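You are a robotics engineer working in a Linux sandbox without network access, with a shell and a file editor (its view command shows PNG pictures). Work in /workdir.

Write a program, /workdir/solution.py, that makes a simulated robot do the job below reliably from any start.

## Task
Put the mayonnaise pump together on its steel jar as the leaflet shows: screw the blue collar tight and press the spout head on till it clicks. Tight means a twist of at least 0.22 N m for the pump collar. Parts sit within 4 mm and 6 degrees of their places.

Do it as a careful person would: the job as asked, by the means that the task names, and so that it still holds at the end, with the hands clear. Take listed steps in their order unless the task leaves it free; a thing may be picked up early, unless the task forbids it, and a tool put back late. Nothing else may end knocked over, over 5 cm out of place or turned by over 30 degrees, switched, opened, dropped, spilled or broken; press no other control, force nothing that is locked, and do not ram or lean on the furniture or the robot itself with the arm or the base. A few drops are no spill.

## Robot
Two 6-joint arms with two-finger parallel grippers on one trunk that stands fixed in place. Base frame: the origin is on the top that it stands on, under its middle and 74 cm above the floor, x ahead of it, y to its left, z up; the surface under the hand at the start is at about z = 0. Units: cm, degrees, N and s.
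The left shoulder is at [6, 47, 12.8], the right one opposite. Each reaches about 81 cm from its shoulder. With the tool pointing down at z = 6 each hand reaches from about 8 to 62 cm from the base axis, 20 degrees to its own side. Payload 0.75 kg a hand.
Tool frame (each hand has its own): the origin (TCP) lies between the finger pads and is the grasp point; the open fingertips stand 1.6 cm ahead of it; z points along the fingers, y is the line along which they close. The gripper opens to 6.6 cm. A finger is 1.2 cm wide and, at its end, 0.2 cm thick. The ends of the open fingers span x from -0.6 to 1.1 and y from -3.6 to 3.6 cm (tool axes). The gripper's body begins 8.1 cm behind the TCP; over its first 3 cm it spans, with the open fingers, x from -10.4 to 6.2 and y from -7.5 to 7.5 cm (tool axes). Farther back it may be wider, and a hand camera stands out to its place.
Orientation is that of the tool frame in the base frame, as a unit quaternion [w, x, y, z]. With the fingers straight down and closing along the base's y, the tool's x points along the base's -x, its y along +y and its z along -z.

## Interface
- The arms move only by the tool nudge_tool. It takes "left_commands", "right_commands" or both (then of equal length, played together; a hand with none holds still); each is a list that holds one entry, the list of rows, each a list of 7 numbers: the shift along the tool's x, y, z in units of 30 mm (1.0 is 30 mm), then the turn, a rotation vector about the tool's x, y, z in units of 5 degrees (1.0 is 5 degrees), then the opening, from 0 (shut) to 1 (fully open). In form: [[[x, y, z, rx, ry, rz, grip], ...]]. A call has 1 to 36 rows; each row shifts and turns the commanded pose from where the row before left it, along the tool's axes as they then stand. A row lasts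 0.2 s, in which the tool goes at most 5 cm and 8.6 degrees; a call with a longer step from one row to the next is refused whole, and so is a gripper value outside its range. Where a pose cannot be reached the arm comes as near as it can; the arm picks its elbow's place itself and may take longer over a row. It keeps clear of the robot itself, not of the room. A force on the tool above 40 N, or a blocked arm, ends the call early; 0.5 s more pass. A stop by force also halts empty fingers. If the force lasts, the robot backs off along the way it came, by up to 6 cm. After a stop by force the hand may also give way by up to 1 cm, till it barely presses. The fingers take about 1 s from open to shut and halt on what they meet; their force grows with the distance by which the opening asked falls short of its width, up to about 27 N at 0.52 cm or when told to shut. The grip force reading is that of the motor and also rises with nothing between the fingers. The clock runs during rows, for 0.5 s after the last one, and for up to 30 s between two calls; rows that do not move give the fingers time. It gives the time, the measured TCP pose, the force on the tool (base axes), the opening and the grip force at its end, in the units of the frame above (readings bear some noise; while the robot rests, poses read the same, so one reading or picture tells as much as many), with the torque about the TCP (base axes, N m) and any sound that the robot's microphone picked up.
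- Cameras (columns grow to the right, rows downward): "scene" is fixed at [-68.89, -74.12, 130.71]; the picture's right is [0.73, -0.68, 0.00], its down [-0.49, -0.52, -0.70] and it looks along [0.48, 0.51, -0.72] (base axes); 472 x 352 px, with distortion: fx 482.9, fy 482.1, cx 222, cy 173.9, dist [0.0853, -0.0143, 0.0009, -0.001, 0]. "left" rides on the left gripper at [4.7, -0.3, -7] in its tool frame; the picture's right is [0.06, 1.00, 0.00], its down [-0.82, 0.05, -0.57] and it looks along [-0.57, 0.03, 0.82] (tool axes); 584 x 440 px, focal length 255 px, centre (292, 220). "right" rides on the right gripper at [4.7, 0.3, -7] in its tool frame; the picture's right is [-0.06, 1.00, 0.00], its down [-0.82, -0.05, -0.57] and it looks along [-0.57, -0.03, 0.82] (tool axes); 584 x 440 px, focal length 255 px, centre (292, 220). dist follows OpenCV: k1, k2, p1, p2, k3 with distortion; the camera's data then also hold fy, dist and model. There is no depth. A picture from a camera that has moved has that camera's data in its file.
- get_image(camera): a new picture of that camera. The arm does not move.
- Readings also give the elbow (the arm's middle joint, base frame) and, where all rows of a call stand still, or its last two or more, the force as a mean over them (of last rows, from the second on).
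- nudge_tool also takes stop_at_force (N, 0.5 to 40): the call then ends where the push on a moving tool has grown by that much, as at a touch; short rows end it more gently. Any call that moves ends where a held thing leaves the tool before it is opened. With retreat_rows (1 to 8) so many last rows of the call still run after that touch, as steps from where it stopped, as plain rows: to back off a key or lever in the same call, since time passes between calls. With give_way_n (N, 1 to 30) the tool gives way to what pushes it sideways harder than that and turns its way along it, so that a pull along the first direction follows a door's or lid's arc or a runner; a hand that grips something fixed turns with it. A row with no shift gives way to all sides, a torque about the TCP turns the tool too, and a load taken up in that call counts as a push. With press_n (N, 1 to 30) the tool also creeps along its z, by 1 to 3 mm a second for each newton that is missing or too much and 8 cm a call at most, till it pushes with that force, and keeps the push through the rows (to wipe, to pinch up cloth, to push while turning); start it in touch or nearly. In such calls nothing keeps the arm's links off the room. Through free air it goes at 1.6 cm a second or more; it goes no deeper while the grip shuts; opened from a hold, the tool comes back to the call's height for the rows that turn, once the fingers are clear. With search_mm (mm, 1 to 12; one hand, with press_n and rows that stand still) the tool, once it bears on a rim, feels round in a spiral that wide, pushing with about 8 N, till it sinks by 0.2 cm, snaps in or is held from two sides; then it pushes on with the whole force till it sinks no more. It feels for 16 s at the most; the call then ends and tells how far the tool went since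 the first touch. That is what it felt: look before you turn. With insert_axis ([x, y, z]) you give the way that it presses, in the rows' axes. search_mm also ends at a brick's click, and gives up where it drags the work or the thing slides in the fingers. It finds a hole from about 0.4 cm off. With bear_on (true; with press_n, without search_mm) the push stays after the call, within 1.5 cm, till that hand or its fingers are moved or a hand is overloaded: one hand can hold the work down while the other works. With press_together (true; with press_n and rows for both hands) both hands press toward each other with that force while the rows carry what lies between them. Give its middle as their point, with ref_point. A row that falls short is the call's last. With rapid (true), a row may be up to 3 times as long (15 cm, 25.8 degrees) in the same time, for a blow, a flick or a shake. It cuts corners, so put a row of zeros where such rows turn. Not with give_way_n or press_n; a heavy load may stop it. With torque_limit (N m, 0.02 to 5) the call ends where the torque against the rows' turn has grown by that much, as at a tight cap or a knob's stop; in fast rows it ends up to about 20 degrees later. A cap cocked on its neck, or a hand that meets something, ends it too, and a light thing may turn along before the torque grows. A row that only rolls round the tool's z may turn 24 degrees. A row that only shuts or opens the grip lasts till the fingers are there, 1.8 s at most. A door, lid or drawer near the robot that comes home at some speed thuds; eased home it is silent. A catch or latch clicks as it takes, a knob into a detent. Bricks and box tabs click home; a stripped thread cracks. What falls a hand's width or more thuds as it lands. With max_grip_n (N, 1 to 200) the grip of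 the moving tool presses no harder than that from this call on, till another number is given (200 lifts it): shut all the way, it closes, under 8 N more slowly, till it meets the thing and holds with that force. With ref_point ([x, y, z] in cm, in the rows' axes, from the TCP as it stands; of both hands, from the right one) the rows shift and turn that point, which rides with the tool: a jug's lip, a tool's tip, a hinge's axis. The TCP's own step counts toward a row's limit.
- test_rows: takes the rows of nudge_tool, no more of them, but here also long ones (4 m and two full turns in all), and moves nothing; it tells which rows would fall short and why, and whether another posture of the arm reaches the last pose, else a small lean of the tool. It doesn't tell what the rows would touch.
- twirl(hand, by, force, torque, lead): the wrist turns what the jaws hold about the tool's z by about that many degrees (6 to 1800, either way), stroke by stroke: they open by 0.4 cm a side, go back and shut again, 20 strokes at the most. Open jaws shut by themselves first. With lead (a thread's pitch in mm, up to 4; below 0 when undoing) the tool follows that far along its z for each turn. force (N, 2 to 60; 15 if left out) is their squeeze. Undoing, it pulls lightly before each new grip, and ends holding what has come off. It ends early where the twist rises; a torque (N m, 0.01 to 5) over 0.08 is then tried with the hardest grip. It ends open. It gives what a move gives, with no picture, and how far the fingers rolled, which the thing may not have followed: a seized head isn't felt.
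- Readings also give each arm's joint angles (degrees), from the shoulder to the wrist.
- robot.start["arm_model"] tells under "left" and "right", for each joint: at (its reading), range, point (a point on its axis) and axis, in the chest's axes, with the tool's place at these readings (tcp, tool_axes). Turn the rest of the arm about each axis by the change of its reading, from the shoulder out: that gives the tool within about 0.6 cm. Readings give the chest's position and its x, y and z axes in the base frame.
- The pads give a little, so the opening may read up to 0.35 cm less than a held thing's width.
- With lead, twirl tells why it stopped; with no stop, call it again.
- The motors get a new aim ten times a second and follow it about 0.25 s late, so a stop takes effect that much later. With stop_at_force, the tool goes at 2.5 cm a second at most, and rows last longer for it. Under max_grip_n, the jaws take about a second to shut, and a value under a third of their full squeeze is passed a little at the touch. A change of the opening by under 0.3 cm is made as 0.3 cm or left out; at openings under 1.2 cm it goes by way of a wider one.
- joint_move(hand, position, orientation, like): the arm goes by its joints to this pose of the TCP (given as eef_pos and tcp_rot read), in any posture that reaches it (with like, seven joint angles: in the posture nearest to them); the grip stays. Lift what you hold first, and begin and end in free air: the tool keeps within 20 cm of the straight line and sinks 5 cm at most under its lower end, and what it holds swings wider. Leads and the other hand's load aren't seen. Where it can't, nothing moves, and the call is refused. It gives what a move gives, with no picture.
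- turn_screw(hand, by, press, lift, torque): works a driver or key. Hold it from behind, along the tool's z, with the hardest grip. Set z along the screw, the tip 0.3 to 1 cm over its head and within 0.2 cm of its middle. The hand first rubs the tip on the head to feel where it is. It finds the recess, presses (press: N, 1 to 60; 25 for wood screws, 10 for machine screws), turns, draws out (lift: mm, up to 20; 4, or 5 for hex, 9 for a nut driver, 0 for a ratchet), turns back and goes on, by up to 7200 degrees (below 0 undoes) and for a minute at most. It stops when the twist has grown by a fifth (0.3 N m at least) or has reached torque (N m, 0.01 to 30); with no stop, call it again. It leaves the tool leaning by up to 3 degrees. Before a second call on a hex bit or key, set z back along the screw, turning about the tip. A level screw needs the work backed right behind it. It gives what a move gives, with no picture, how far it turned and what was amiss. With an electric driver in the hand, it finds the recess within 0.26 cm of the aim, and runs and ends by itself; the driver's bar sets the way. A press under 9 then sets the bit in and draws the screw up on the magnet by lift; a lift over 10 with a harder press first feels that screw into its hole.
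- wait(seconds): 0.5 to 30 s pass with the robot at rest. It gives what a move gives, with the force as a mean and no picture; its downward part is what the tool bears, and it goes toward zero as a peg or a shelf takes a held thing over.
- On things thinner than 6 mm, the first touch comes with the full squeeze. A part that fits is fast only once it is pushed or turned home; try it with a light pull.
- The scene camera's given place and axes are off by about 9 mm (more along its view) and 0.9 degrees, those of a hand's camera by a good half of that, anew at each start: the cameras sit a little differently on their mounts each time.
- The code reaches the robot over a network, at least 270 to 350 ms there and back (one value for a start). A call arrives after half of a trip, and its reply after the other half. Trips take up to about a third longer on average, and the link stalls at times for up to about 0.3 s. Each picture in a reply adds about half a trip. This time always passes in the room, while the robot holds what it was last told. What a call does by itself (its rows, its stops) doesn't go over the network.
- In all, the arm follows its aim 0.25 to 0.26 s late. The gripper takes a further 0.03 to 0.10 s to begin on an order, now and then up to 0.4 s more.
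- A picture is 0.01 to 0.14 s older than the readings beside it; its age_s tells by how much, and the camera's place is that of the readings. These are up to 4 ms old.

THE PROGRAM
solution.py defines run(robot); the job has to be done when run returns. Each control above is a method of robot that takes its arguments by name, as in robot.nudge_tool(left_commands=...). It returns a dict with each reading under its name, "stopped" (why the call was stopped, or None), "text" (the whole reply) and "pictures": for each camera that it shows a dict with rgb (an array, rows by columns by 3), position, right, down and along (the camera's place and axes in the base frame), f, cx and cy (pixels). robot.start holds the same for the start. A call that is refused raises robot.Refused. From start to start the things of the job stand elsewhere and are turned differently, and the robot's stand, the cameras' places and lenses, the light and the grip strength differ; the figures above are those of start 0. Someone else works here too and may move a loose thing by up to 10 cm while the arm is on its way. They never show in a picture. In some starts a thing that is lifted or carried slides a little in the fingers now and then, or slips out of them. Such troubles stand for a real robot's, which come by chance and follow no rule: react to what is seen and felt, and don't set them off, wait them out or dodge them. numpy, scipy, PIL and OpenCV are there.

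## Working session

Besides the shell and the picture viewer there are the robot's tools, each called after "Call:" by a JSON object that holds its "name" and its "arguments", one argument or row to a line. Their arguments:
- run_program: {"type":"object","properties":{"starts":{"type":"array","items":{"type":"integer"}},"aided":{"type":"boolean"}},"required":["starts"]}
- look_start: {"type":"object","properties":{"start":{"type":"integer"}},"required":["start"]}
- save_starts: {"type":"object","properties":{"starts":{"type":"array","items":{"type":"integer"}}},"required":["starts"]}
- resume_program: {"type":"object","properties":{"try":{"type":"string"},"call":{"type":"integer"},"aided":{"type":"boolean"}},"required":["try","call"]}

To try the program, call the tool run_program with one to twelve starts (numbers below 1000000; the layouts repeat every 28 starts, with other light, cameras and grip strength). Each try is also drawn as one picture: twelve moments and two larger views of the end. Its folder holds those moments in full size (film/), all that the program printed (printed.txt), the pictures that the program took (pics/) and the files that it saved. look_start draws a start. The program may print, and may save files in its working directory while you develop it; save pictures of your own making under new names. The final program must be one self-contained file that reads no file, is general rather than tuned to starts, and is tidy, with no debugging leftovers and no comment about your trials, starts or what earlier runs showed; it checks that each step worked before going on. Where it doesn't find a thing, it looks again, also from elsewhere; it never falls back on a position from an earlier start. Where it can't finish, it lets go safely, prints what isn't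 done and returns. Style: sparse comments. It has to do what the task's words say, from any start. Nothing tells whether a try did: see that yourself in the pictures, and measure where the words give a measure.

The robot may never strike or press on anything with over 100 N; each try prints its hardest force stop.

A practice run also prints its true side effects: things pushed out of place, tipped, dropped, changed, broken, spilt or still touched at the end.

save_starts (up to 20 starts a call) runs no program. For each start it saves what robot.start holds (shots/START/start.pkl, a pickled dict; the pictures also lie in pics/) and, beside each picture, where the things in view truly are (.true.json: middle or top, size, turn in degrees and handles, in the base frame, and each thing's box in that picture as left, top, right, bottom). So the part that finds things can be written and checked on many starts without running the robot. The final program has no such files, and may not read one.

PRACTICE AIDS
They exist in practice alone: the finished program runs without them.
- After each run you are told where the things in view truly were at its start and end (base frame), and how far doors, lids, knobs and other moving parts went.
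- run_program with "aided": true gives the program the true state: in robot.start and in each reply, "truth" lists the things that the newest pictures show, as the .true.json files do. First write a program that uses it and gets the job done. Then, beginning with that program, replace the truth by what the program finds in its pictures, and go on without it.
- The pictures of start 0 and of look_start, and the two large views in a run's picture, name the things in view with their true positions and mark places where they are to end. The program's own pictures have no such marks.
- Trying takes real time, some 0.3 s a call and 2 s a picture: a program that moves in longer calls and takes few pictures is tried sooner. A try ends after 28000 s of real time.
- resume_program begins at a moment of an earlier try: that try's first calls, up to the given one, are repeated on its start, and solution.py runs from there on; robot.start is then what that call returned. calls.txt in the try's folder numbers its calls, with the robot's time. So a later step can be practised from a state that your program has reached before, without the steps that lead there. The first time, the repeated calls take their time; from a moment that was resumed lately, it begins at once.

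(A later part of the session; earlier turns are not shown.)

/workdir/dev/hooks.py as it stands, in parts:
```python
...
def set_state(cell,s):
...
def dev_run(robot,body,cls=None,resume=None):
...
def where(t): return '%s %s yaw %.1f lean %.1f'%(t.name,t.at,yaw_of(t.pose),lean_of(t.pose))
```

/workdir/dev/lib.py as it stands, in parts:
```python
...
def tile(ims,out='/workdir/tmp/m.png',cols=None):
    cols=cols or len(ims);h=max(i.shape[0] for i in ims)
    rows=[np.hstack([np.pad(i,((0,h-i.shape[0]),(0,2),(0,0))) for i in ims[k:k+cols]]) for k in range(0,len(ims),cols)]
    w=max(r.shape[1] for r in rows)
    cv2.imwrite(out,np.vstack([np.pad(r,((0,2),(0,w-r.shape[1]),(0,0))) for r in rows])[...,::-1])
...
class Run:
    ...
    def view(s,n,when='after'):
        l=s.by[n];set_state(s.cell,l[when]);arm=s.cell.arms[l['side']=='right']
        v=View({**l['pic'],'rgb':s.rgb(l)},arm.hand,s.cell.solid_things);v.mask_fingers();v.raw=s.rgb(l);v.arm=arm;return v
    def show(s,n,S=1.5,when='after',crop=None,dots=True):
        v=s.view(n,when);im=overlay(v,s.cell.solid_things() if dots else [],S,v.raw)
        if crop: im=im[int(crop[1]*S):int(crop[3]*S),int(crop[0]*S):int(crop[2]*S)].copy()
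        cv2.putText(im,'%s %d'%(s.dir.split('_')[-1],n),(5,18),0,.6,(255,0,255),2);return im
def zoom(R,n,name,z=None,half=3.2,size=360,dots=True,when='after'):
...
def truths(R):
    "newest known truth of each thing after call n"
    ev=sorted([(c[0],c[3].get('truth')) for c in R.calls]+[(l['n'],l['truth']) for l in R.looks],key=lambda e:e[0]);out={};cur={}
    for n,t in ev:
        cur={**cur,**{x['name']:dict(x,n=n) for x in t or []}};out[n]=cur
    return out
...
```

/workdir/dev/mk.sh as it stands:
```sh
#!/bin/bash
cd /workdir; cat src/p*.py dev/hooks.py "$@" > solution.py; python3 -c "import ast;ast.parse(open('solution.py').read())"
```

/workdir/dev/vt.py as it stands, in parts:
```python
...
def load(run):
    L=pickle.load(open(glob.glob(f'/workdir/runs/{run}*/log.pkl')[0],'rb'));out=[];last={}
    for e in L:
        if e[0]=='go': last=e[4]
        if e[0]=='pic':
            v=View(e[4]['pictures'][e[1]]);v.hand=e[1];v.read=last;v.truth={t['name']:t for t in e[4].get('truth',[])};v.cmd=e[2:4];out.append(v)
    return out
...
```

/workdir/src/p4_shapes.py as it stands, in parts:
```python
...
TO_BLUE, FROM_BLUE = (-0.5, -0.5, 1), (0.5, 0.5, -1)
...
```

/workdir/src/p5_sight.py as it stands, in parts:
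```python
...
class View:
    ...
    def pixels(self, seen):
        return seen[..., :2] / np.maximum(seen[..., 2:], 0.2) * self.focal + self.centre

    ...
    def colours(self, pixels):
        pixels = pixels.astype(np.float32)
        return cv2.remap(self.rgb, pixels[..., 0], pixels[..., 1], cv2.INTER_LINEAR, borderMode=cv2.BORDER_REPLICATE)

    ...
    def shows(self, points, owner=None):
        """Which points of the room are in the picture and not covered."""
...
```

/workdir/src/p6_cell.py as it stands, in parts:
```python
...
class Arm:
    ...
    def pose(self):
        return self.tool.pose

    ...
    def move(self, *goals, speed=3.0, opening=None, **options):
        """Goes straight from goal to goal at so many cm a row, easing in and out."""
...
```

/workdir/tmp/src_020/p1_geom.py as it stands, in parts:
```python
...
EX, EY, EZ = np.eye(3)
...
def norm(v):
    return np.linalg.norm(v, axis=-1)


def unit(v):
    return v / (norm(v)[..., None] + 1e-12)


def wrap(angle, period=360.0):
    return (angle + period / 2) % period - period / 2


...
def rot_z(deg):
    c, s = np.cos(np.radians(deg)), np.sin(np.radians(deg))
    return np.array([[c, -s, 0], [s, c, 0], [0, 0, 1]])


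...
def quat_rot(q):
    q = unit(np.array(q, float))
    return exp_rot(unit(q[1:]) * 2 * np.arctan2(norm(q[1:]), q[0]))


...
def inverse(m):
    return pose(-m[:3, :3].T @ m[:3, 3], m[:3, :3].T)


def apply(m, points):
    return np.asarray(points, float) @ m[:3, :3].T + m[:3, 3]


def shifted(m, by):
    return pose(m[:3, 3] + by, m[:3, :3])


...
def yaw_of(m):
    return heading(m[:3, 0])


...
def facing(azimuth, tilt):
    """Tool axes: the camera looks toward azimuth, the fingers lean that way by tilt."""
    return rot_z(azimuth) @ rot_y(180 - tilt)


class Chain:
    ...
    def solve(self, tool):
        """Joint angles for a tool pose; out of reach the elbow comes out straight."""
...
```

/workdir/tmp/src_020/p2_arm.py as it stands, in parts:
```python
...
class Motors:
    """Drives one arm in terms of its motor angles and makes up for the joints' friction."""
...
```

```bash
cd /workdir/dev && grep -n -A14 "== spring 0" ../runs/021_start51/log.txt | cut -c1-200; cat > a.py <<'E'
from lib import *
R=Run('021_start51');n0=dict(R.marks)['spring 0']['n']
for c in R.calls:
    if n0<=c[0]<=n0+16: print(c[0],c[3]['right_eef_pos'],c[4][1][:3,3],c[3]['right_ft_force'],c[3]['right_opening'],c[3]['stopped'],np.array(c[3]['right_joint angles']))
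E
python3 a.py
```

```text
73:[142] == spring 0 t=323
74-[142] grasp right az 60 tilt 20 spring [ 20.88 -17.23   0.81] yaw -90.3 lean 0.1
75-[146] look right right hand 0.96/96 stand 1.00/32 spring 0.73/65 spring 0.79/70
76-[160] SETBACK the hand did not get to the spring
77-[160] == spring 1 t=360
78-[160] grasp right az 60 tilt 20 spring [ 20.91 -17.16   0.8 ] yaw -90.2 lean 0.3
79-[162] look right right hand 0.90/90 stand 0.97/32 spring 0.77/69 spring 0.78/70
80-[176] SETBACK the hand did not get to the spring
81-[176] == spring 2 t=387
82-[176] grasp right az 60 tilt 20 spring [ 20.93 -17.14   0.79] yaw -90.2 lean 0.5
83-[179] look right right hand 0.92/92 stand 1.00/32 spring 0.72/64 spring 0.71/63
84-[182] SETBACK the hand did not get to the spring
85-[182] == spring 3 t=397
86-[182] grasp right az 60 tilt 20 spring [ 20.93 -17.12   0.79] yaw -90.2 lean 0.6
87-[184] look right right hand 0.94/94 stand 0.94/30 spring 0.79/72 spring 0.85/77
143 [20.59, -18.28, 18.34] [ 20.93 -17.44   8.46] [-0.1, 1.4, 4.0] 6.59 None [ 64.1 -17.1   0.  118.3  -1.9  61.5   1.2]
144 [20.68, -18.36, 10.07] [ 20.93 -17.44   8.46] [-0.7, -1.0, 1.9] 6.59 None [ 64.  -11.6   0.  130.   -2.5  44.3   2.2]
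145 [20.61, -18.48, 9.85] [ 20.88 -17.33   8.48] [-2.9, -6.7, -1.6] 6.59 None [ 64.1 -11.4   0.  130.3  -2.7  44.1   2.5]
147 [20.78, -18.24, 6.24] [ 20.93 -17.37   4.76] [-0.1, -0.3, 0.0] 6.59 None [ 63.8  -7.1   0.  134.1  -2.7  34.9   2.3]
148 [20.81, -18.26, 5.98] [ 20.91 -17.4    4.45] [0.7, -1.4, 2.8] 6.59 None [ 63.8  -6.7   0.  134.5  -3.   34.2   2.4]
149 [20.75, -18.05, 6.07] [ 21.   -17.2    4.62] [-1.9, -2.0, -0.6] 6.59 None [ 64.   -6.7   0.  134.2  -3.   34.1   2.7]
150 [20.84, -18.13, 6.05] [ 20.95 -17.3    4.54] [-3.5, -1.5, -0.9] 6.59 None [ 63.9  -6.7   0.  134.2  -3.1  34.4   2.5]
151 [20.83, -18.33, 5.91] [ 20.9  -17.4    4.45] [-1.0, 1.1, -1.4] 6.59 None [ 63.5  -6.7   0.  134.4  -2.5  34.5   1.8]
152 [20.98, -18.06, 6.23] [ 21.   -17.2    4.62] [2.5, 4.9, 0.5] 6.59 None [ 63.7  -6.7   0.  133.9  -3.2  34.6   2.7]
153 [20.65, -18.42, 5.87] [ 20.9  -17.4    4.45] [-3.3, -4.5, -0.9] 6.59 None [ 63.9  -6.8   0.  134.6  -2.8  34.6   2.7]
154 [20.88, -18.1, 6.14] [ 20.99 -17.2    4.62] [1.3, 3.4, -1.2] 6.59 None [ 63.9  -6.8   0.  134.2  -3.2  34.3   2.8]
155 [20.68, -18.34, 5.99] [ 20.9  -17.4    4.45] [-1.2, -0.7, -0.2] 6.59 None [ 63.9  -6.9   0.  134.5  -2.7  34.8   2.3]
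156 [20.77, -18.1, 6.22] [ 20.99 -17.2    4.62] [-1.5, -1.0, 0.0] 6.59 None [ 63.9  -6.9   0.  134.   -2.7  34.8   2.4]
157 [20.8, -18.26, 6.01] [ 20.89 -17.4    4.45] [-0.2, -1.2, 1.4] 6.59 None [ 63.9  -6.9   0.  134.5  -3.2  34.2   2.8]
158 [21.0, -18.7, 6.71] [ 21.24 -17.76   5.52] [0.5, 4.8, -4.0] 6.59 None [ 62.9  -8.4   0.  134.5  -2.2  35.6   1.5]
```

```bash
cd /workdir/dev && sed -n '/== lid 0/,/== barrel 0/p' ../runs/021_start46/log.txt | cut -c1-170 | head -24; sed -n '/== head 0/,$p' ../runs/021_start49/log.txt | cut -c1-170
```

```text
[40] == lid 0 t=140
[40] grasp left az -56 tilt 15 lid [16.75 27.7   0.8 ] yaw 3.9 lean 0.0
[43] look left left hand 0.93/93 board 0.98/62 lid 0.90/93
[51] look left left hand 0.93/93 board 0.97/35 lid 1.00/93
[53] look left board 0.97/35 lid 0.99/82
[55] look left board 1.00/19 lid 0.99/83
[58] look left stand 0.00/0 board 0.00/0 jar 0.00/0 jar 0.00/0 lid 0.98/81
[59] look right right hand 0.94/94 stand 0.00/0 jar 0.65/30 jar 0.65/30 lid 0.82/51 lid 0.83/52
[61] look right right hand 0.98/98 stand 1.00/32 jar 0.93/42 lid 0.94/31
[63] look left stand 0.00/0 board 0.00/0 jar 0.00/0 jar 0.00/0 lid 0.99/82
[64] look right right hand 0.98/98 stand 1.00/32 jar 0.59/23 jar 0.37/14 lid 0.96/26
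[67] find jar
[69] look right right hand 0.94/94 stand 0.00/0 jar 0.96/75 jar 0.40/24 jar 0.44/28 jar 0.29/16 jar 0.81/63 jar 0.43/27 jar 0.27/21 jar 0.30/17
[71] look right right hand 0.89/89 stand 0.00/0 jar 0.96/76
[71] found jar [15.79  0.34  0.  ] yaw 8.7 lean 0.0
[73] look right right hand 0.96/96 stand 1.00/18 jar 1.00/63 lid 0.00/0 lid 0.00/0
[75] look right right hand 0.95/95 stand 1.00/32 jar 0.96/77 lid 0.73/16 lid 0.76/16
[79] look left stand 0.00/0 board 0.00/0 jar 0.00/0 jar 0.00/0 lid 0.98/81
[80] look right right hand 0.95/95 stand 0.00/0 jar 0.62/28 jar 0.62/28 lid 0.88/53
[82] look right right hand 0.97/97 stand 0.97/33 jar 0.88/38 lid 0.97/32
[84] look left stand 0.00/0 board 0.00/0 jar 0.00/0 jar 0.00/0 lid 0.99/82
[85] look right right hand 0.97/97 stand 0.97/33 jar 0.47/19 jar 0.58/14 lid 0.97/28
[88] find jar
[90] look right right hand 0.94/94 stand 0.00/0 jar 0.99/77 jar 0.40/24 jar 0.43/27 jar 0.42/25 jar 0.72/56 jar 0.38/26 jar 0.18/14 jar 0.32/24
[363] == head 0 t=763
[363] grasp left az -27 tilt 15 head [14.61 14.31  0.8 ] yaw -87.0 lean 0.0
[365] look left left hand 0.95/95 board 1.00/53 stand 0.00/0 head 0.82/92 head 0.81/92
[368] look left left hand 0.94/94 board 1.00/43 stand 0.00/0 head 0.83/100 head 0.83/100
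[370] look left board 1.00/35 stand 0.00/0 head 0.89/78
[372] look left board 1.00/22 stand 0.00/0 head 0.16/14 head 0.51/42
[383] SETBACK the head slid in the fingers
[383] == head 1 t=803
[383] grasp left az -27 tilt 15 head [14.57 14.4   0.83] yaw -87.0 lean 0.0
[385] look left left hand 0.92/92 board 1.00/54 stand 0.00/0 head 0.68/79 head 0.69/80
[397] look left left hand 0.93/93 board 1.00/38 stand 0.00/0 head 0.71/85 head 0.71/85
[403] look left board 1.00/34 stand 0.00/0 head 0.64/57 head 0.69/61
[405] look left board 1.00/23 stand 0.00/0 head 0.58/53 head 0.58/53
[408] look left stand 1.00/35 board 0.00/0 lid 1.00/28 plunger 0.89/31 collar 0.88/59 head 0.22/20 head 0.24/21
[409] look right right hand 0.79/79 stand 0.00/0 lid 0.94/30 plunger 0.95/40 collar 0.97/67 head 0.34/29 head 0.72/48
[422] SETBACK the head slid in the fingers
[422] == head 2 t=877
[422] grasp left az -31 tilt 15 head [14.72 14.23  0.87] yaw -91.0 lean 0.2
[424] look left left hand 0.94/94 board 1.00/56 head 0.70/83 head 0.68/81
[427] look left left hand 0.94/94 board 0.90/37 stand 0.00/0 head 0.73/88 head 0.75/91
[431] look left board 0.92/33 stand 0.00/0 head 0.70/63 head 0.69/62
[433] look left board 1.00/22 stand 0.00/0 head 0.57/52 head 0.59/55
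[435] look left stand 0.77/27 board 0.00/0 lid 1.00/26 plunger 0.91/30 collar 0.94/63 head 0.58/53 head 0.57/51
[436] look right right hand 0.77/77 stand 0.00/0 lid 0.97/31 plunger 0.93/39 collar 0.96/66 head 0.65/53 head 0.79/55
[438] look left stand 0.81/30 board 0.00/0 lid 1.00/25 plunger 0.94/15 collar 0.97/59 head 0.56/50 head 0.58/50
[439] look right right hand 0.75/75 stand 0.00/0 lid 0.94/30 plunger 0.88/21 collar 0.96/66 head 0.63/53 head 0.60/52
[444] lined [-0.   -0.08  9.22] lean 0.3 yaw 0.1 in hand [ 0.35 -0.01  0.83] [-0.25 -0.01 -0.97]
[453] SOUND snap
[453] lowered head True [ 0.27 -0.27  7.62] lean 3.3 yaw -0.1 F [-1.2  9.5 11.4]
[458] look left left hand 0.77/77 stand 0.84/57 board 0.00/0 lid 0.95/38 head 0.62/69 head 0.74/82
[459] look right right hand 0.78/78 stand 0.00/0 lid 0.94/30 head 0.66/87 head 0.66/86
[459] inspected head [-0.01 -0.01  7.62] lean 0.6 yaw -0.0
[461] == end t=953
```

```bash
cd /workdir/dev && cat > a.py <<'E'
from lib import *
R=Run('021_start49');T=truths(R)
ns=(370,372,385,408,424,433,438,458,459)
for n in ns: print(n,T[n]['spout head']['centre'],T[n]['spout head'].get('turn'),[k for k in T[n]['spout head']] if n==370 else '')
ims=[zoom(R,n,'head',half=7,size=400) for n in ns]
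R=Run('021_start46')
ims+=[zoom(R,n,'jar',z=10.3,half=9,size=400) for n in (59,64,85)]
tile(ims,cols=4)
E
python3 a.py
```

```text
370 [11.2, 13.8, 1.9] None ['name', 'centre', 'size', 'yaw', 'tilt', 'foot_top_z', 'n']
372 [11.6, 13.3, 3.9] None 
385 [11.4, 13.3, 1.9] None 
408 [10.6, -8.0, 19.6] None 
424 [11.6, 13.0, 1.9] None 
433 [11.5, 12.9, 6.2] None 
438 [10.4, -7.4, 19.5] None 
458 [10.5, -7.2, 18.0] None 
459 [10.5, -7.2, 18.0] None 
```

View /workdir/tmp/m.png

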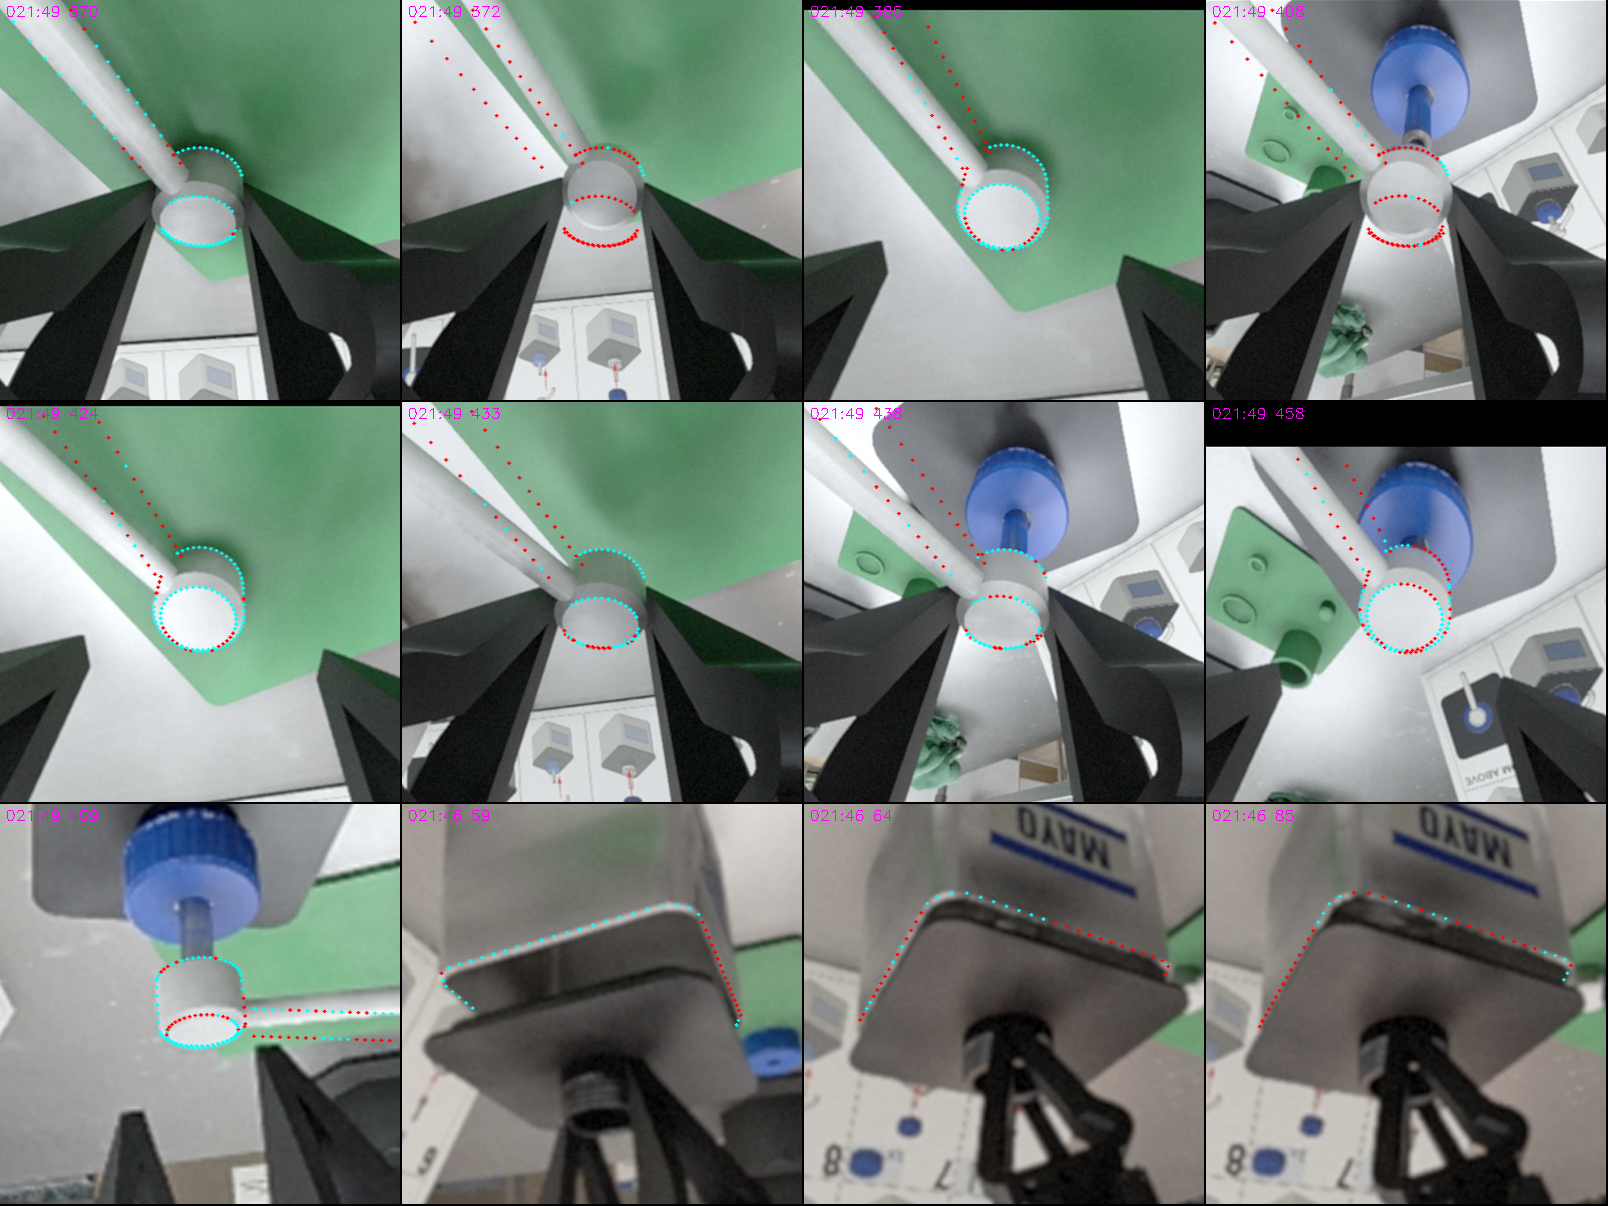

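```bash
cd /workdir/dev && cat > a.py <<'E'
from lib import *
# per-joint overshoot after short reversals
rows=[]
for d in sorted(glob.glob('/workdir/runs/021*')):
    R=Run(d.split('/')[-1]);out=[]
    for k,arm in enumerate(R.cell.arms):
        ch=arm.chain;s=arm.side
        Q=np.array([ch.solve(pose(c[3][s+'_eef_pos'],quat_rot(c[3][s+'_tcp_rot']))) for c in R.calls]);A=np.array([ch.solve(c[4][k]) for c in R.calls])
        res=[]
        for j in range(3):
            b=[]
            for i in range(2,len(Q)):
                d1,d2=Q[i-1,j]-Q[i-2,j],Q[i,j]-Q[i-1,j]
                if d1*d2<0 and abs(d1)>.1 and .1<abs(d2)<2 and abs(Q[i]-Q[i-1]).max()<3:
                    band=arm.motors.band(Q[i])[j]
                    lag=(A[i,j]-Q[i,j])-(A[i-1,j]-Q[i-1,j]);b.append((np.sign(d2)*lag/2+.7*band)/band)
            res.append('%.2f±%.2f(%d)'%(np.median(b),np.std(b),len(b)) if b else '-')
        out.append(' '.join(res))
    n=sum('lined' in l for l in open(d+'/log.txt'))
    print(d[-2:],' | '.join(out))
E
python3 a.py
```

```text
16 0.37±0.02(2) 0.77±0.28(2) 0.60±0.14(11) | 0.47±0.32(7) - 0.70±0.11(3)
36 0.65±0.20(4) 1.06±0.15(6) 0.72±0.33(15) | 0.59±0.29(8) 0.91±0.10(5) 0.61±0.20(15)
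43 0.50±0.15(4) 0.75±0.14(5) 0.60±0.26(9) | 0.69±0.26(8) - 0.60±0.34(5)
44 0.66±0.18(2) 0.78±0.22(6) 0.71±0.18(12) | 0.68±0.21(8) 1.00±0.20(3) 0.58±0.28(10)
45 0.54±0.44(4) 0.63±0.00(1) 0.60±0.01(2) | 0.73±0.35(4) 0.62±0.07(3) 0.63±0.16(11)
46 0.67±0.15(2) 0.68±0.20(8) 0.58±0.10(8) | 0.47±0.26(4) 1.33±0.00(1) 0.78±0.20(2)
47 0.47±0.11(3) 1.07±0.00(1) 0.74±0.21(2) | 0.45±0.26(13) 0.59±0.21(6) 0.81±0.18(9)
48 0.66±0.30(5) 1.05±0.30(7) 0.52±0.62(10) | 0.46±0.37(9) 0.83±0.00(1) 0.70±0.19(8)
49 0.48±0.24(5) 0.85±0.23(17) 0.69±0.44(19) | 0.50±0.46(7) 0.45±0.35(4) 0.86±0.19(4)
50 0.31±0.00(1) 0.59±0.00(1) 0.69±0.21(6) | 0.55±0.21(8) 0.46±0.51(5) 0.55±0.90(7)
51 0.63±0.00(1) - - | 0.83±0.32(6) 0.51±0.38(3) 0.58±0.23(16)
52 0.75±0.36(4) 0.74±0.16(6) 0.57±0.11(13) | 0.43±0.38(7) 0.96±0.17(3) 0.97±0.27(11)
```

```bash
cd /workdir && cat > dev/small.py <<'E'
LOG=[]
_f=Motors.follow
def follow(s,path,*a,**k):
    q0,b0=s.q.copy(),s.bias.copy();r=_f(s,path,*a,**k)
    LOG.append((s.side,q0,np.array(path[-1]),s.q.copy(),b0,s.bias.copy(),s.band(np.array(path[-1])),len(path)));return r
Motors.follow=follow
def body(c):
    rng=np.random.default_rng(1)
    for arm in c.arms:
        for at,az,tilt in (([24,32,9],-50,20),([18,8,22],-75,15),([12,24,12],-75,0)):
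            g=pose(np.array(at)*[1,arm.sign,1],facing(az*arm.sign,tilt))
            arm.move(shifted(g,8*EZ));arm.move(g)
            for k in range(25):
                arm.move(shifted(g,rng.normal(size=3)*rng.choice([.1,.2,.5])),speed=1)
            arm.move(shifted(g,8*EZ))
        arm.move(pose([19, 27 * arm.sign, 26], facing(-55 * arm.sign, 0)))
    pickle.dump(LOG,open('small.pkl','wb'))
def run(robot): dev_run(robot,body,Job)
E
dev/mk.sh dev/small.py
```

```text
(no output)
```

Call:
{"name": "run_program", "arguments": {
  "starts": [51,49,16],
  "aided": true
}}

```text
start 51: the program ran to its end; ended at 284 s after 170 calls; force stops 0; side effects: none; picture: runs/022_start51/film.png
truly, at the start (base frame, cm): pump jar middle [16.4, 5.4, 5.2], turned -96.0 degrees; pump lid middle [19.7, 27.3, 2.5], turned -91.0 degrees; pump barrel middle [20.0, -23.0, 6.5], turned -90.0 degrees; valve ball middle [13.5, -17.0, 2.4], turned -90.0 degrees; pump spring middle [20.0, -17.0, 3.3], turned -90.0 degrees; pump plunger middle [13.5, -23.0, 3.8], turned -90.0 degrees; pump collar middle [9.7, 27.4, 1.9], turned -91.0 degrees; spout head middle [16.2, 16.8, 1.9], turned -91.0 degrees; mayonnaise pump leaflet middle [42.3, 4.7, 13.3], turned -92.0 degrees; draining board middle [16.7, 23.8, 0.4], turned -91.0 degrees; draining stand middle [17.0, -20.0, 2.7], turned -90.0 degrees
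truly, at the end (base frame, cm): pump jar middle [16.4, 5.4, 5.2], turned -96.0 degrees; pump lid middle [19.7, 27.3, 2.5], turned -91.0 degrees; pump barrel middle [20.0, -23.0, 6.5], turned -90.0 degrees; valve ball middle [13.5, -17.0, 2.4], turned -90.0 degrees; pump spring middle [20.0, -17.0, 3.3], turned -90.0 degrees; pump plunger middle [13.5, -23.0, 3.8], turned -90.0 degrees; pump collar middle [9.7, 27.4, 1.9], turned -91.0 degrees; spout head middle [16.2, 16.8, 1.9], turned -91.0 degrees; draining board middle [16.7, 23.8, 0.4], turned -91.0 degrees; draining stand middle [17.0, -20.0, 2.7], turned -90.0 degrees; mayonnaise pump leaflet middle [42.3, 4.7, 13.3], turned -92.0 degrees

start 49: the program ran to its end; ended at 287 s after 170 calls; force stops 0; side effects: none; picture: runs/022_start49/film.png
truly, at the start (base frame, cm): pump jar middle [13.9, -8.0, 5.2], turned -115.0 degrees; pump lid middle [14.0, 24.5, 2.5], turned -87.0 degrees; pump barrel middle [14.1, -28.0, 6.5], turned -90.0 degrees; pump spring middle [14.1, -22.0, 3.3], turned -90.0 degrees; pump plunger middle [7.6, -28.1, 3.8], turned -90.0 degrees; pump collar middle [4.0, 24.0, 1.9], turned -87.0 degrees; spout head middle [11.2, 13.9, 1.9], turned -87.0 degrees; draining stand middle [11.1, -25.0, 2.7], turned -90.0 degrees; mayonnaise pump leaflet middle [39.6, -4.2, 13.3], turned -100.0 degrees; green t-shirt middle [34.2, -72.8, 4.4], its own corners (two of the hem, then the upper outer ends) [[24.7, -73.7, 0.5], [35.2, -70.8, 0.2], [26.1, -85.7, 1.2], [27.2, -66.8, 0.1]], the middle of its top edge [45.3, -76.0, 0.5], 12% lying open
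truly, at the end (base frame, cm): pump jar middle [13.9, -8.0, 5.2], turned -115.0 degrees; pump lid middle [14.0, 24.5, 2.5], turned -87.0 degrees; pump barrel middle [14.1, -28.0, 6.5], turned -90.0 degrees; valve ball middle [7.6, -22.1, 2.4], turned -90.0 degrees; pump spring middle [14.1, -22.0, 3.3], turned -90.0 degrees; pump plunger middle [7.6, -28.1, 3.8], turned -90.0 degrees; pump collar middle [4.0, 24.0, 1.9], turned -87.0 degrees; spout head middle [11.2, 13.9, 1.9], turned -87.0 degrees; draining stand middle [11.1, -25.0, 2.7], turned -90.0 degrees; draining board middle [11.2, 20.9, 0.4], turned -87.0 degrees; mayonnaise pump leaflet middle [39.6, -4.2, 13.3], turned -100.0 degrees

start 16: the program ran to its end; ended at 287 s after 170 calls; force stops 0; side effects: none; picture: runs/022_start16/film.png
truly, at the start (base frame, cm): pump jar middle [18.6, 3.8, 5.2], turned -54.0 degrees; pump lid middle [20.0, 29.1, 2.5], turned -84.0 degrees; pump barrel middle [20.0, -23.0, 6.5], turned -90.0 degrees; valve ball middle [13.5, -17.0, 2.4], turned -90.0 degrees; pump spring middle [20.0, -17.0, 3.3], turned -90.0 degrees; pump plunger middle [13.5, -23.0, 3.8], turned -90.0 degrees; pump collar middle [10.0, 28.0, 1.9], turned -84.0 degrees; spout head middle [17.7, 18.3, 1.9], turned -84.0 degrees; mayonnaise pump leaflet middle [43.1, 2.7, 13.3], turned -94.0 degrees; draining stand middle [17.0, -20.0, 2.7], turned -90.0 degrees; draining board middle [17.3, 25.3, 0.4], turned -84.0 degrees
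truly, at the end (base frame, cm): pump jar middle [18.6, 3.8, 5.2], turned -54.0 degrees; pump lid middle [20.0, 29.1, 2.5], turned -84.0 degrees; pump barrel middle [20.0, -23.0, 6.5], turned -90.0 degrees; valve ball middle [13.5, -17.0, 2.4], turned -90.0 degrees; pump spring middle [20.0, -17.0, 3.3], turned -90.0 degrees; pump plunger middle [13.5, -23.0, 3.8], turned -90.0 degrees; pump collar middle [10.0, 28.0, 1.9], turned -84.0 degrees; spout head middle [17.7, 18.3, 1.9], turned -84.0 degrees; draining board middle [17.3, 25.3, 0.4], turned -84.0 degrees; draining stand middle [17.0, -20.0, 2.7], turned -90.0 degrees; mayonnaise pump leaflet middle [43.1, 2.7, 13.3], turned -94.0 degrees
```

```bash
cd /workdir/dev && cat > a.py <<'E'
from lib import *
import matplotlib;matplotlib.use('Agg');import matplotlib.pyplot as plt
fig,ax=plt.subplots(3,3,figsize=(15,11))
for r,s in enumerate((51,49,16)):
    L=pickle.load(open(f'/workdir/runs/022_start{s}/small.pkl','rb'))
    for j in range(3):
        P=[]
        for i in range(1,len(L)):
            side,q0,t,q,b0,b1,band,n=L[i]
            if n>4: continue
            d=t[j]-q0[j];way=np.sign(d)*(abs(d)>.025);prev=np.sign(L[i-1][3][j]-L[i-1][1][j])
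            P.append((abs(d),way*(q[j]-t[j]),way*prev<0,way*(t[j]+b0[j]+way*band[j]-q[j]),way))
        P=np.array(P);ax[r,j].scatter(P[:,0],P[:,1],c=np.where(P[:,2]>0,'r','b'),s=12);ax[r,j].grid();ax[r,j].set_xlim(0,2);ax[r,j].set_ylim(-.8,.8)
plt.tight_layout();plt.savefig('/workdir/tmp/m.png',dpi=90)
E
python3 a.py
```

```text
Traceback (most recent call last):
  File "/workdir/dev/a.py", line 2, in <module>
    import matplotlib;matplotlib.use('Agg');import matplotlib.pyplot as plt
    ^^^^^^^^^^^^^^^^^
ModuleNotFoundError: No module named 'matplotlib'
```

View /workdir/tmp/m.png

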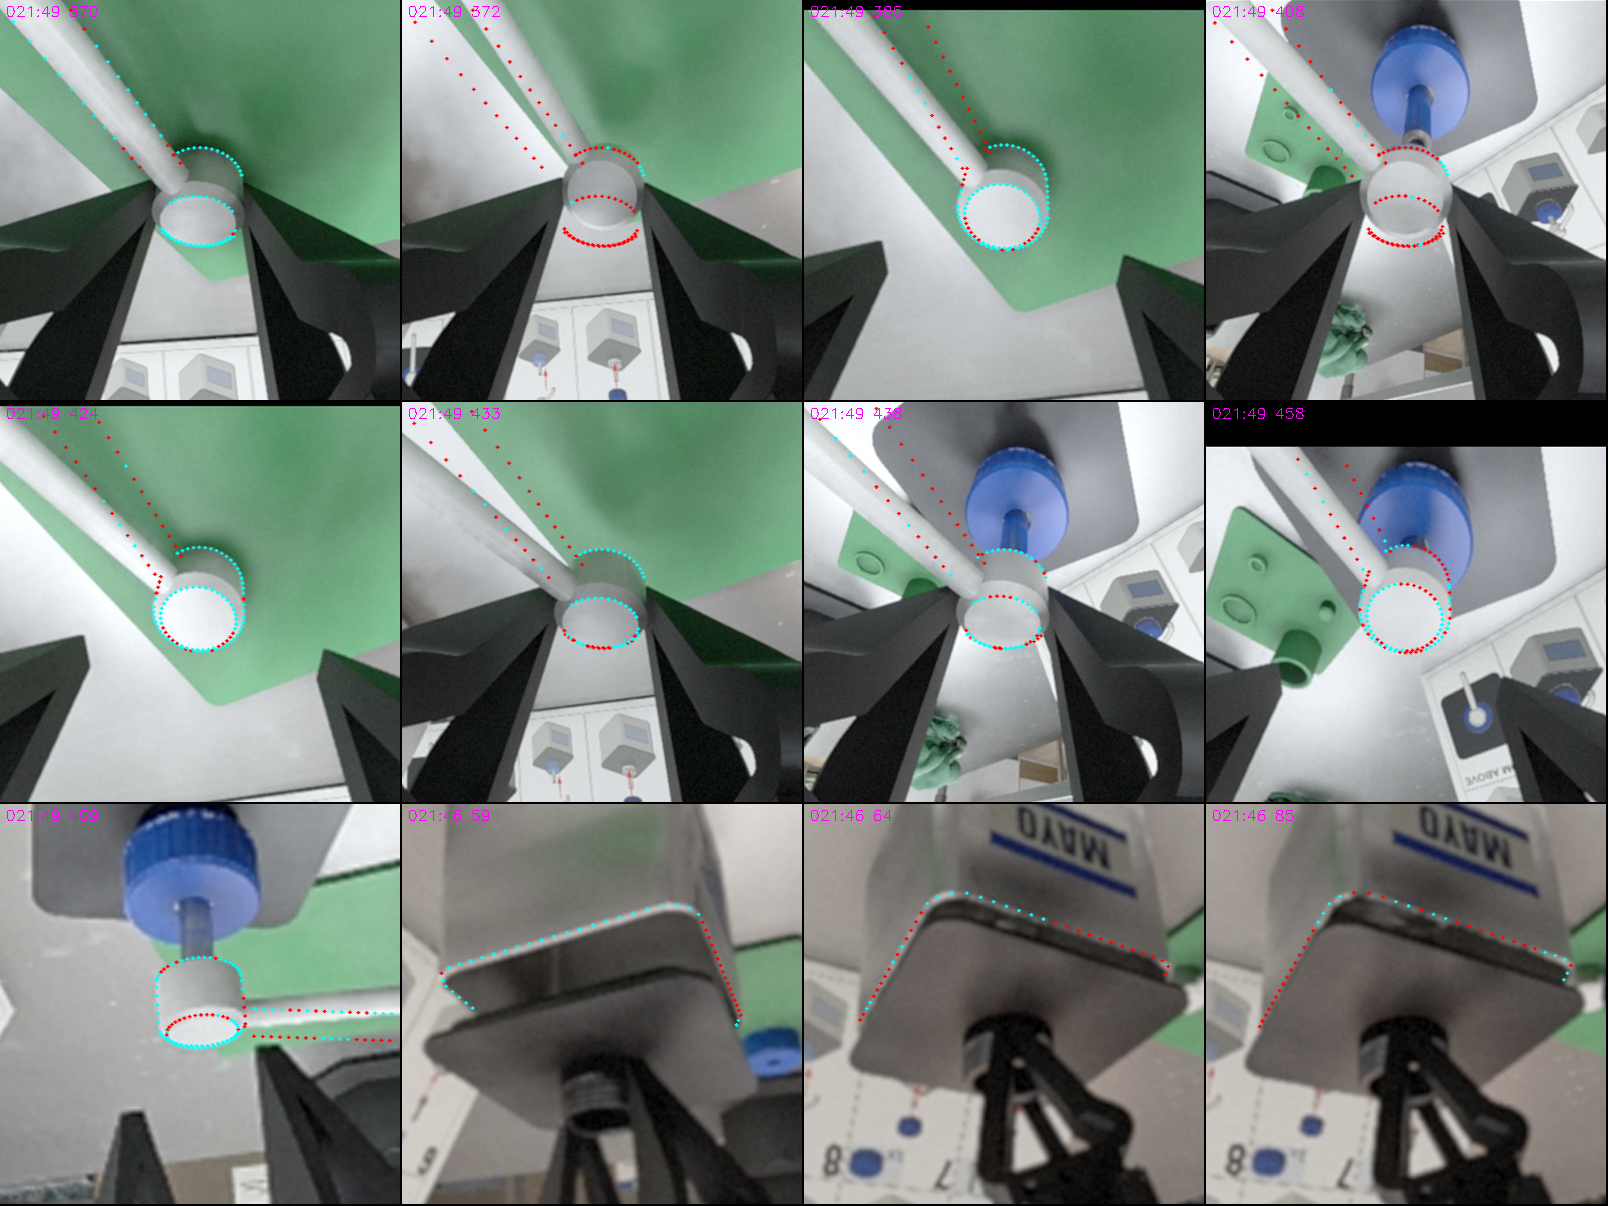

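```bash
cd /workdir/dev && cat > a.py <<'E'
from lib import *
for r,s in enumerate((51,49,16)):
  L=pickle.load(open(f'/workdir/runs/022_start{s}/small.pkl','rb'))
  for sd in ('left','right'):
    o=[]
    for j in range(6):
        P=[]
        for i in range(1,len(L)):
            side,q0,t,q,b0,b1,band,n=L[i]
            if n>4 or side!=sd: continue
            d=t[j]-q0[j];way=np.sign(d)*(abs(d)>.025);prev=np.sign(L[i-1][2][j]-L[i-1][1][j])
            if way: P.append((abs(d),way*(q[j]-t[j]),way*prev<0))
        P=np.array(P);rev=P[:,2]>0
        o.append('%5.2f±%.2f/%5.2f±%.2f'%(P[rev,1].mean(),P[rev,1].std(),P[~rev,1].mean(),P[~rev,1].std()))
    print(s,sd[0],' '.join(o))
L=pickle.load(open(f'/workdir/runs/022_start51/small.pkl','rb'))
for l in L[88:106]: print(l[0][0],(l[2]-l[1])[:3],(l[3]-l[2])[:3],l[5][:3],l[6][:3])
E
python3 a.py
```

```text
51 l -0.03±0.26/ 0.09±0.31 -0.04±0.18/ 0.03±0.21  0.16±0.25/ 0.05±0.23  0.09±0.26/ 0.22±0.33  0.02±0.22/ 0.18±0.26 -0.05±0.45/ 0.05±0.49
51 r -0.04±0.24/ 0.11±0.20  0.01±0.17/ 0.11±0.17  0.17±0.22/ 0.03±0.21  0.04±0.23/ 0.19±0.26  0.14±0.18/-0.00±0.22 -0.06±0.39/ 0.16±0.37
49 l -0.20±0.22/ 0.08±0.23 -0.07±0.17/ 0.03±0.15  0.14±0.19/ 0.02±0.18  0.10±0.24/ 0.16±0.26  0.07±0.19/-0.06±0.21  0.00±0.38/ 0.22±0.38
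49 r -0.10±0.25/-0.02±0.19 -0.02±0.15/ 0.05±0.16  0.08±0.16/ 0.03±0.22  0.11±0.28/ 0.18±0.23  0.06±0.21/ 0.02±0.18  0.06±0.38/ 0.09±0.27
16 l -0.04±0.21/ 0.06±0.20 -0.04±0.19/ 0.01±0.18  0.18±0.18/ 0.01±0.14  0.09±0.24/ 0.17±0.28  0.09±0.21/ 0.07±0.20  0.03±0.33/ 0.12±0.36
16 r  0.06±0.21/ 0.14±0.20 -0.08±0.14/-0.03±0.20  0.25±0.20/ 0.08±0.15  0.10±0.20/ 0.24±0.23  0.07±0.20/ 0.12±0.22 -0.01±0.34/ 0.23±0.34
r [-0.27  0.05 -0.47] [-0.54  0.24 -0.29] [ 0.16  0.1  -0.08] [0.27 0.25 0.55]
r [ 0.25 -1.2   0.92] [-0.04 -0.19  0.64] [ 0.21  0.29 -0.73] [0.27 0.25 0.55]
r [ 7.14  1.89 -0.59] [-0.16  0.21 -0.55] [ 0.37  0.08 -0.17] [0.27 0.25 0.55]
r [-6.96  0.07  0.39] [-0.16 -0.05  0.46] [ 0.53  0.22 -0.64] [0.27 0.25 0.55]
r [ 0.75 -0.14 -0.92] [ 0.45  0.03 -0.44] [ 0.08  0.19 -0.19] [0.27 0.25 0.55]
r [-2.43 -1.05  0.42] [ 0.1  -0.18  0.22] [-0.02  0.38 -0.42] [0.27 0.25 0.55]
r [1.2  0.85 0.43] [-0.4   0.13 -0.15] [ 0.38  0.25 -0.26] [0.27 0.25 0.55]
r [ 1.76 -0.47 -0.3 ] [ 0.32 -0.27 -0.03] [ 0.06  0.52 -0.23] [0.27 0.25 0.55]
r [-1.46  0.64 -0.25] [-0.1   0.14  0.12] [ 0.17  0.37 -0.35] [0.27 0.25 0.55]
r [ 1.05  0.42 -0.23] [ 0.07  0.07 -0.11] [ 0.1   0.3  -0.24] [0.27 0.25 0.55]
r [-0.63 -1.06  0.81] [ 0.42  0.16 -0.01] [-0.32  0.14 -0.23] [0.27 0.25 0.55]
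r [-0.68 -0.2  -0.48] [-0.49 -0.08  0.01] [ 0.17  0.22 -0.25] [0.27 0.25 0.55]
r [ 0.77  0.13 -0.14] [-0.19  0.09  0.03] [ 0.36  0.13 -0.27] [0.27 0.25 0.55]
r [-0.9   0.65  0.26] [ 0.69 -0.15  0.15] [-0.33  0.28 -0.42] [0.27 0.25 0.55]
r [ 0.26 -0.36  0.13] [-0.33 -0.1   0.16] [ 0.09  0.38 -0.58] [0.27 0.25 0.55]
r [ 1.01 -0.11 -0.32] [ 0.08 -0.1  -0.04] [ 0.02  0.47 -0.54] [0.27 0.25 0.55]
r [-1.05 -0.2   0.37] [ 0.41  0.2  -0.06] [-0.39  0.17 -0.48] [0.27 0.25 0.55]
r [-0.2  -0.1  -0.13] [-0.23 -0.25 -0.21] [-0.16  0.43 -0.27] [0.27 0.25 0.55]
```

```bash
cd /workdir/dev && cat > a.py <<'E'
from lib import *
R=Run('022_start51');arm=R.cell.right;ch=arm.chain;s='right'
C=R.calls[88:112]
Q=np.array([ch.solve(pose(c[3][s+'_eef_pos'],quat_rot(c[3][s+'_tcp_rot']))) for c in C]);A=np.array([ch.solve(c[4][1]) for c in C]);J=np.array([c[3][s+'_joint angles'] for c in C])[:,[0,1,3,4,5,6]]
print((Q-J).mean(0),(Q-J).std(0));print((A-J).std(0),(A-Q).std(0))
print(np.c_[A-J,A-Q][:14])
print(R.calls[100][3]['text'][:900])
E
python3 a.py
```

```text
[-0.   -0.12  0.11 -0.   -0.05  0.07] [0.06 0.06 0.05 0.07 0.06 0.11]
[0.3  0.12 0.14 0.27 0.19 0.47] [0.29 0.13 0.15 0.28 0.19 0.47]
[[ 0.16  0.03 -0.19 -0.47  0.64  0.84  0.08  0.17 -0.25 -0.3   0.61  0.6 ]
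 [ 0.28  0.08 -0.34 -0.77  0.6   0.9   0.29  0.21 -0.56 -0.82  0.71  0.86]
 [ 0.52  0.12 -0.16 -0.52  0.28  0.71  0.45  0.15 -0.34 -0.48  0.31  0.58]
 [ 0.39  0.09 -0.34 -0.86  0.11  1.25  0.45  0.2  -0.47 -0.86  0.26  1.19]
 [ 0.2  -0.   -0.29 -0.63  0.37  0.58  0.16  0.12 -0.36 -0.6   0.32  0.47]
 [-0.09  0.25 -0.14 -0.26 -0.01  0.29 -0.1   0.3  -0.25 -0.26 -0.04  0.34]
 [ 0.47  0.15 -0.01 -1.07 -0.09  1.51  0.46  0.33 -0.1  -1.05 -0.07  1.38]
 [ 0.03  0.23 -0.24 -0.25  0.24  0.32  0.15  0.44 -0.4  -0.24  0.31  0.24]
 [ 0.01  0.32 -0.39 -0.23  0.2   0.28  0.09  0.45 -0.51 -0.29  0.3   0.33]
 [ 0.23  0.34 -0.32 -0.5   0.17  0.45  0.18  0.38 -0.41 -0.45  0.31  0.23]
 [-0.27  0.02  0.02 -0.2   0.35 -0.16 -0.4   0.07 -0.07 -0.08  0.38 -0.48]
 [ 0.06  0.02 -0.29 -0.54  0.32  0.51  0.08  0.15 -0.41 -0.52  0.34  0.6 ]
 [ 0.39  0.2  -0.43 -0.78  0.26  1.1   0.44  0.21 -0.44 -0.92  0.32  1.18]
 [-0.47  0.15 -0.14 -0.21  0.18  0.03 -0.41  0.35 -0.26 -0.19  0.2  -0.03]]
clock: 169.9
left_eef_pos: [18.79, 26.95, 26.07]
left_tcp_rot: [0.001, 0.463, 0.886, -0.007]
left_ft_force: [0.0, -0.6, 0.6]
left_torque: [0.01, 0.01, 0.03]
left_opening: 6.59
left_gripper_force: 0.1
left_joint angles: [57.0, -22.9, 0.0, 106.6, 0.6, 95.8, 1.9]
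left_elbow: [2.61, 52.2, 42.8]
right_eef_pos: [24.02, -31.95, 9.15]
right_tcp_rot: [0.157, -0.417, 0.892, 0.074]
right_ft_force: [2.7, -2.9, -0.7]
right_torque: [-0.06, 0.16, 0.1]
right_opening: 6.59
right_gripper_force: 0.1
right_joint angles: [35.7, -30.0, 0.0, 147.5, 7.1, 43.4, -18.8]
right_elbow: [-1.99, -52.69, 41.79]
right joints allow a turn about the tool's z of: [190.0, -150.0]
chest position: [-0.0, 0.0, 12.8]
chest axes: [[1.0, 0.0, 0.0], [0.0, 1.0, 0.0], [0.0, 0.0, 1.0]]
```

```bash
cd /workdir/dev && cat > a.py <<'E'
from lib import *
R=Run('021_start45');ims=[]
ns=[l['n'] for l in R.looks if 26<l['n']<62 or l['n']>dict(R.marks)['head 0']['n']]
for n in ns:
    v=R.view(n);jar=R.cell.jar
    if not jar.known: continue
    x, z = np.meshgrid(np.linspace(-2.6, 2.6, 14), np.arange(2, 8.6, 0.15));o=[]
    for turn in (0,90,180,270):
        wall = jar.pose @ pose(rot=rot_z(turn))
        if abs(wrap(yaw_of(wall)-180))>45: continue
        points = apply(wall, np.stack([0 * x + 5.55, x, z], -1))
        rgb = np.median(v.colours(v.pixels(apply(inverse(v.camera.pose), points))), 1);blue = rgb @ TO_BLUE / (rgb.mean(1) + 20)
        f=unit(v.camera.at - points.mean((0, 1))) @ wall[:3, 0]
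        if f>0: print(n,v.arm.side,'face %.2f shows %.2f score %.2f'%(f,v.shows(points.reshape(-1, 3), jar).mean(),min(blue[6:16].max(), blue[28:38].max()) - blue[17:27].max()),v.camera.at);ims.append(R.show(n,.6,dots=False))
tile(ims[:8],cols=4)
E
python3 a.py
```

```text
30 left face 0.05 shows 1.00 score -0.02 [ 4.92  9.86 30.77]
34 left face 0.16 shows 0.79 score 0.01 [ 2.05 13.21 27.76]
39 right face 0.25 shows 0.96 score 0.01 [  0.52 -12.24  27.46]
60 right face 0.30 shows 0.96 score 0.09 [ -1.84 -18.73  26.33]
334 left face 0.22 shows 1.00 score 0.03 [ 1.36 15.92 25.6 ]
337 right face 0.23 shows 1.00 score 0.01 [  0.53 -16.68  25.87]
352 left face 0.28 shows 0.83 score 0.04 [-1.19 11.12 31.07]
355 right face 0.26 shows 0.83 score -0.02 [-0.1  -2.2  31.07]
```

View /workdir/tmp/m.png

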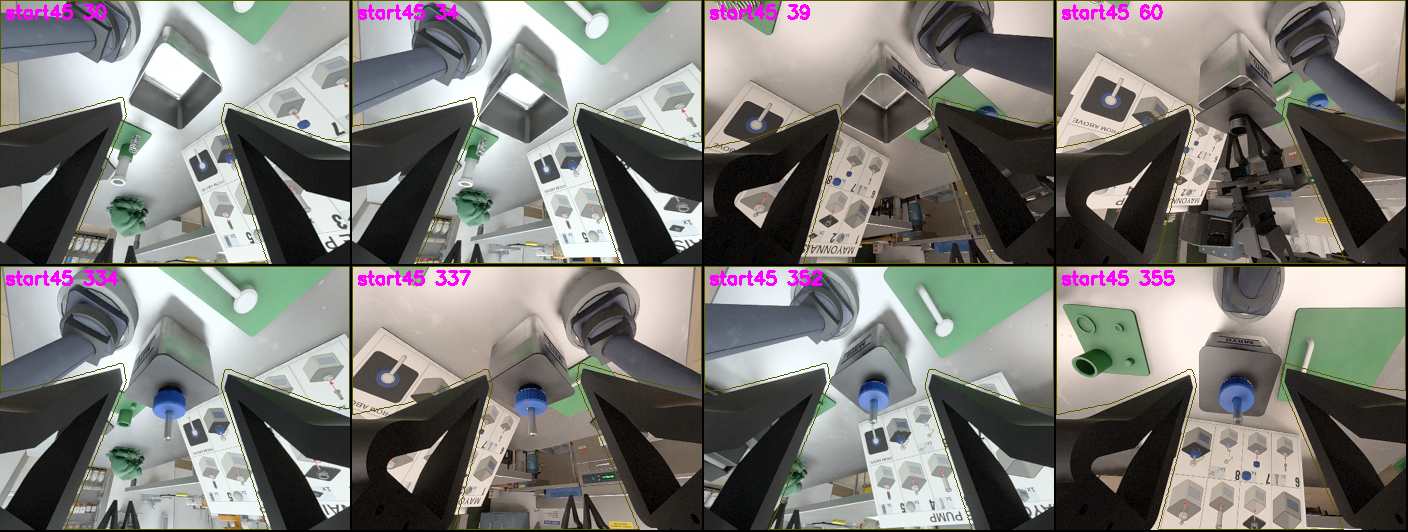

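```bash
cd /workdir/dev && cat > walls.py <<'E'
from lib import *
D=[]
for d in sorted(glob.glob('/workdir/runs/019*')+glob.glob('/workdir/runs/02[01]*')):
    try: R=Run(d.split('/')[-1]);T=truths(R)
    except Exception as e: print(d,e);continue
    for l in R.looks:
        if not any(f[0] in('jar','lid') and f[1]>.6 for f in l['fits']) or 'pump jar' not in T[l['n']]: continue
        set_state(R.cell,l['after']);jar=R.cell.jar
        if not jar.known or norm(jar.at[:2]-T[l['n']]['pump jar']['centre'][:2])>3: continue
        v=None
        x, z = np.meshgrid(np.linspace(-4, 4, 41), np.arange(0.5, 9.6, 0.15))
        for turn in (0,90,180,270):
            wall = jar.pose @ pose(rot=rot_z(turn));points = apply(wall, np.stack([0 * x + 5.55, x, z], -1))
            f=unit(R.cell.arms[l['side']=='right'].hand.camera.at - points.mean((0, 1))) @ wall[:3, 0]
            if f<.12: continue
            v=v or R.view(l['n'])
            sh=v.shows(points.reshape(-1, 3), jar).reshape(x.shape)
            D.append(dict(run=d.split('/')[-1],n=l['n'],f=f,sh=sh,rgb=v.colours(v.pixels(apply(inverse(v.camera.pose), points))),label=abs(wrap(yaw_of(wall)-T[l['n']]['pump jar']['yaw']+90))<45,az=yaw_of(wall)))
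pickle.dump(D,open('/workdir/tmp/walls.pkl','wb'));print(len(D),sum(d['label'] for d in D))
rng=np.random.default_rng(0);ok=[d for d in D if d['sh'][10:54,7:34].mean()>.8]
A=[d for d in ok if d['label']];B=[d for d in ok if not d['label']]
sel=[d for d in A if '45' in d['run']][:8]+[A[i] for i in rng.choice(len(A),20)]+[B[i] for i in rng.choice(len(B),14)]
ims=[cv2.resize((255*(d['rgb']/255)**.6).astype(np.uint8)[::-1],None,fx=2.4,fy=2.4) for d in sel]
for im,d in zip(ims,sel): cv2.putText(im,'%.2f'%d['f'],(2,12),0,.4,(255,0,255))
tile(ims,cols=14)
E
python3 walls.py
```

```text
1181 386
```

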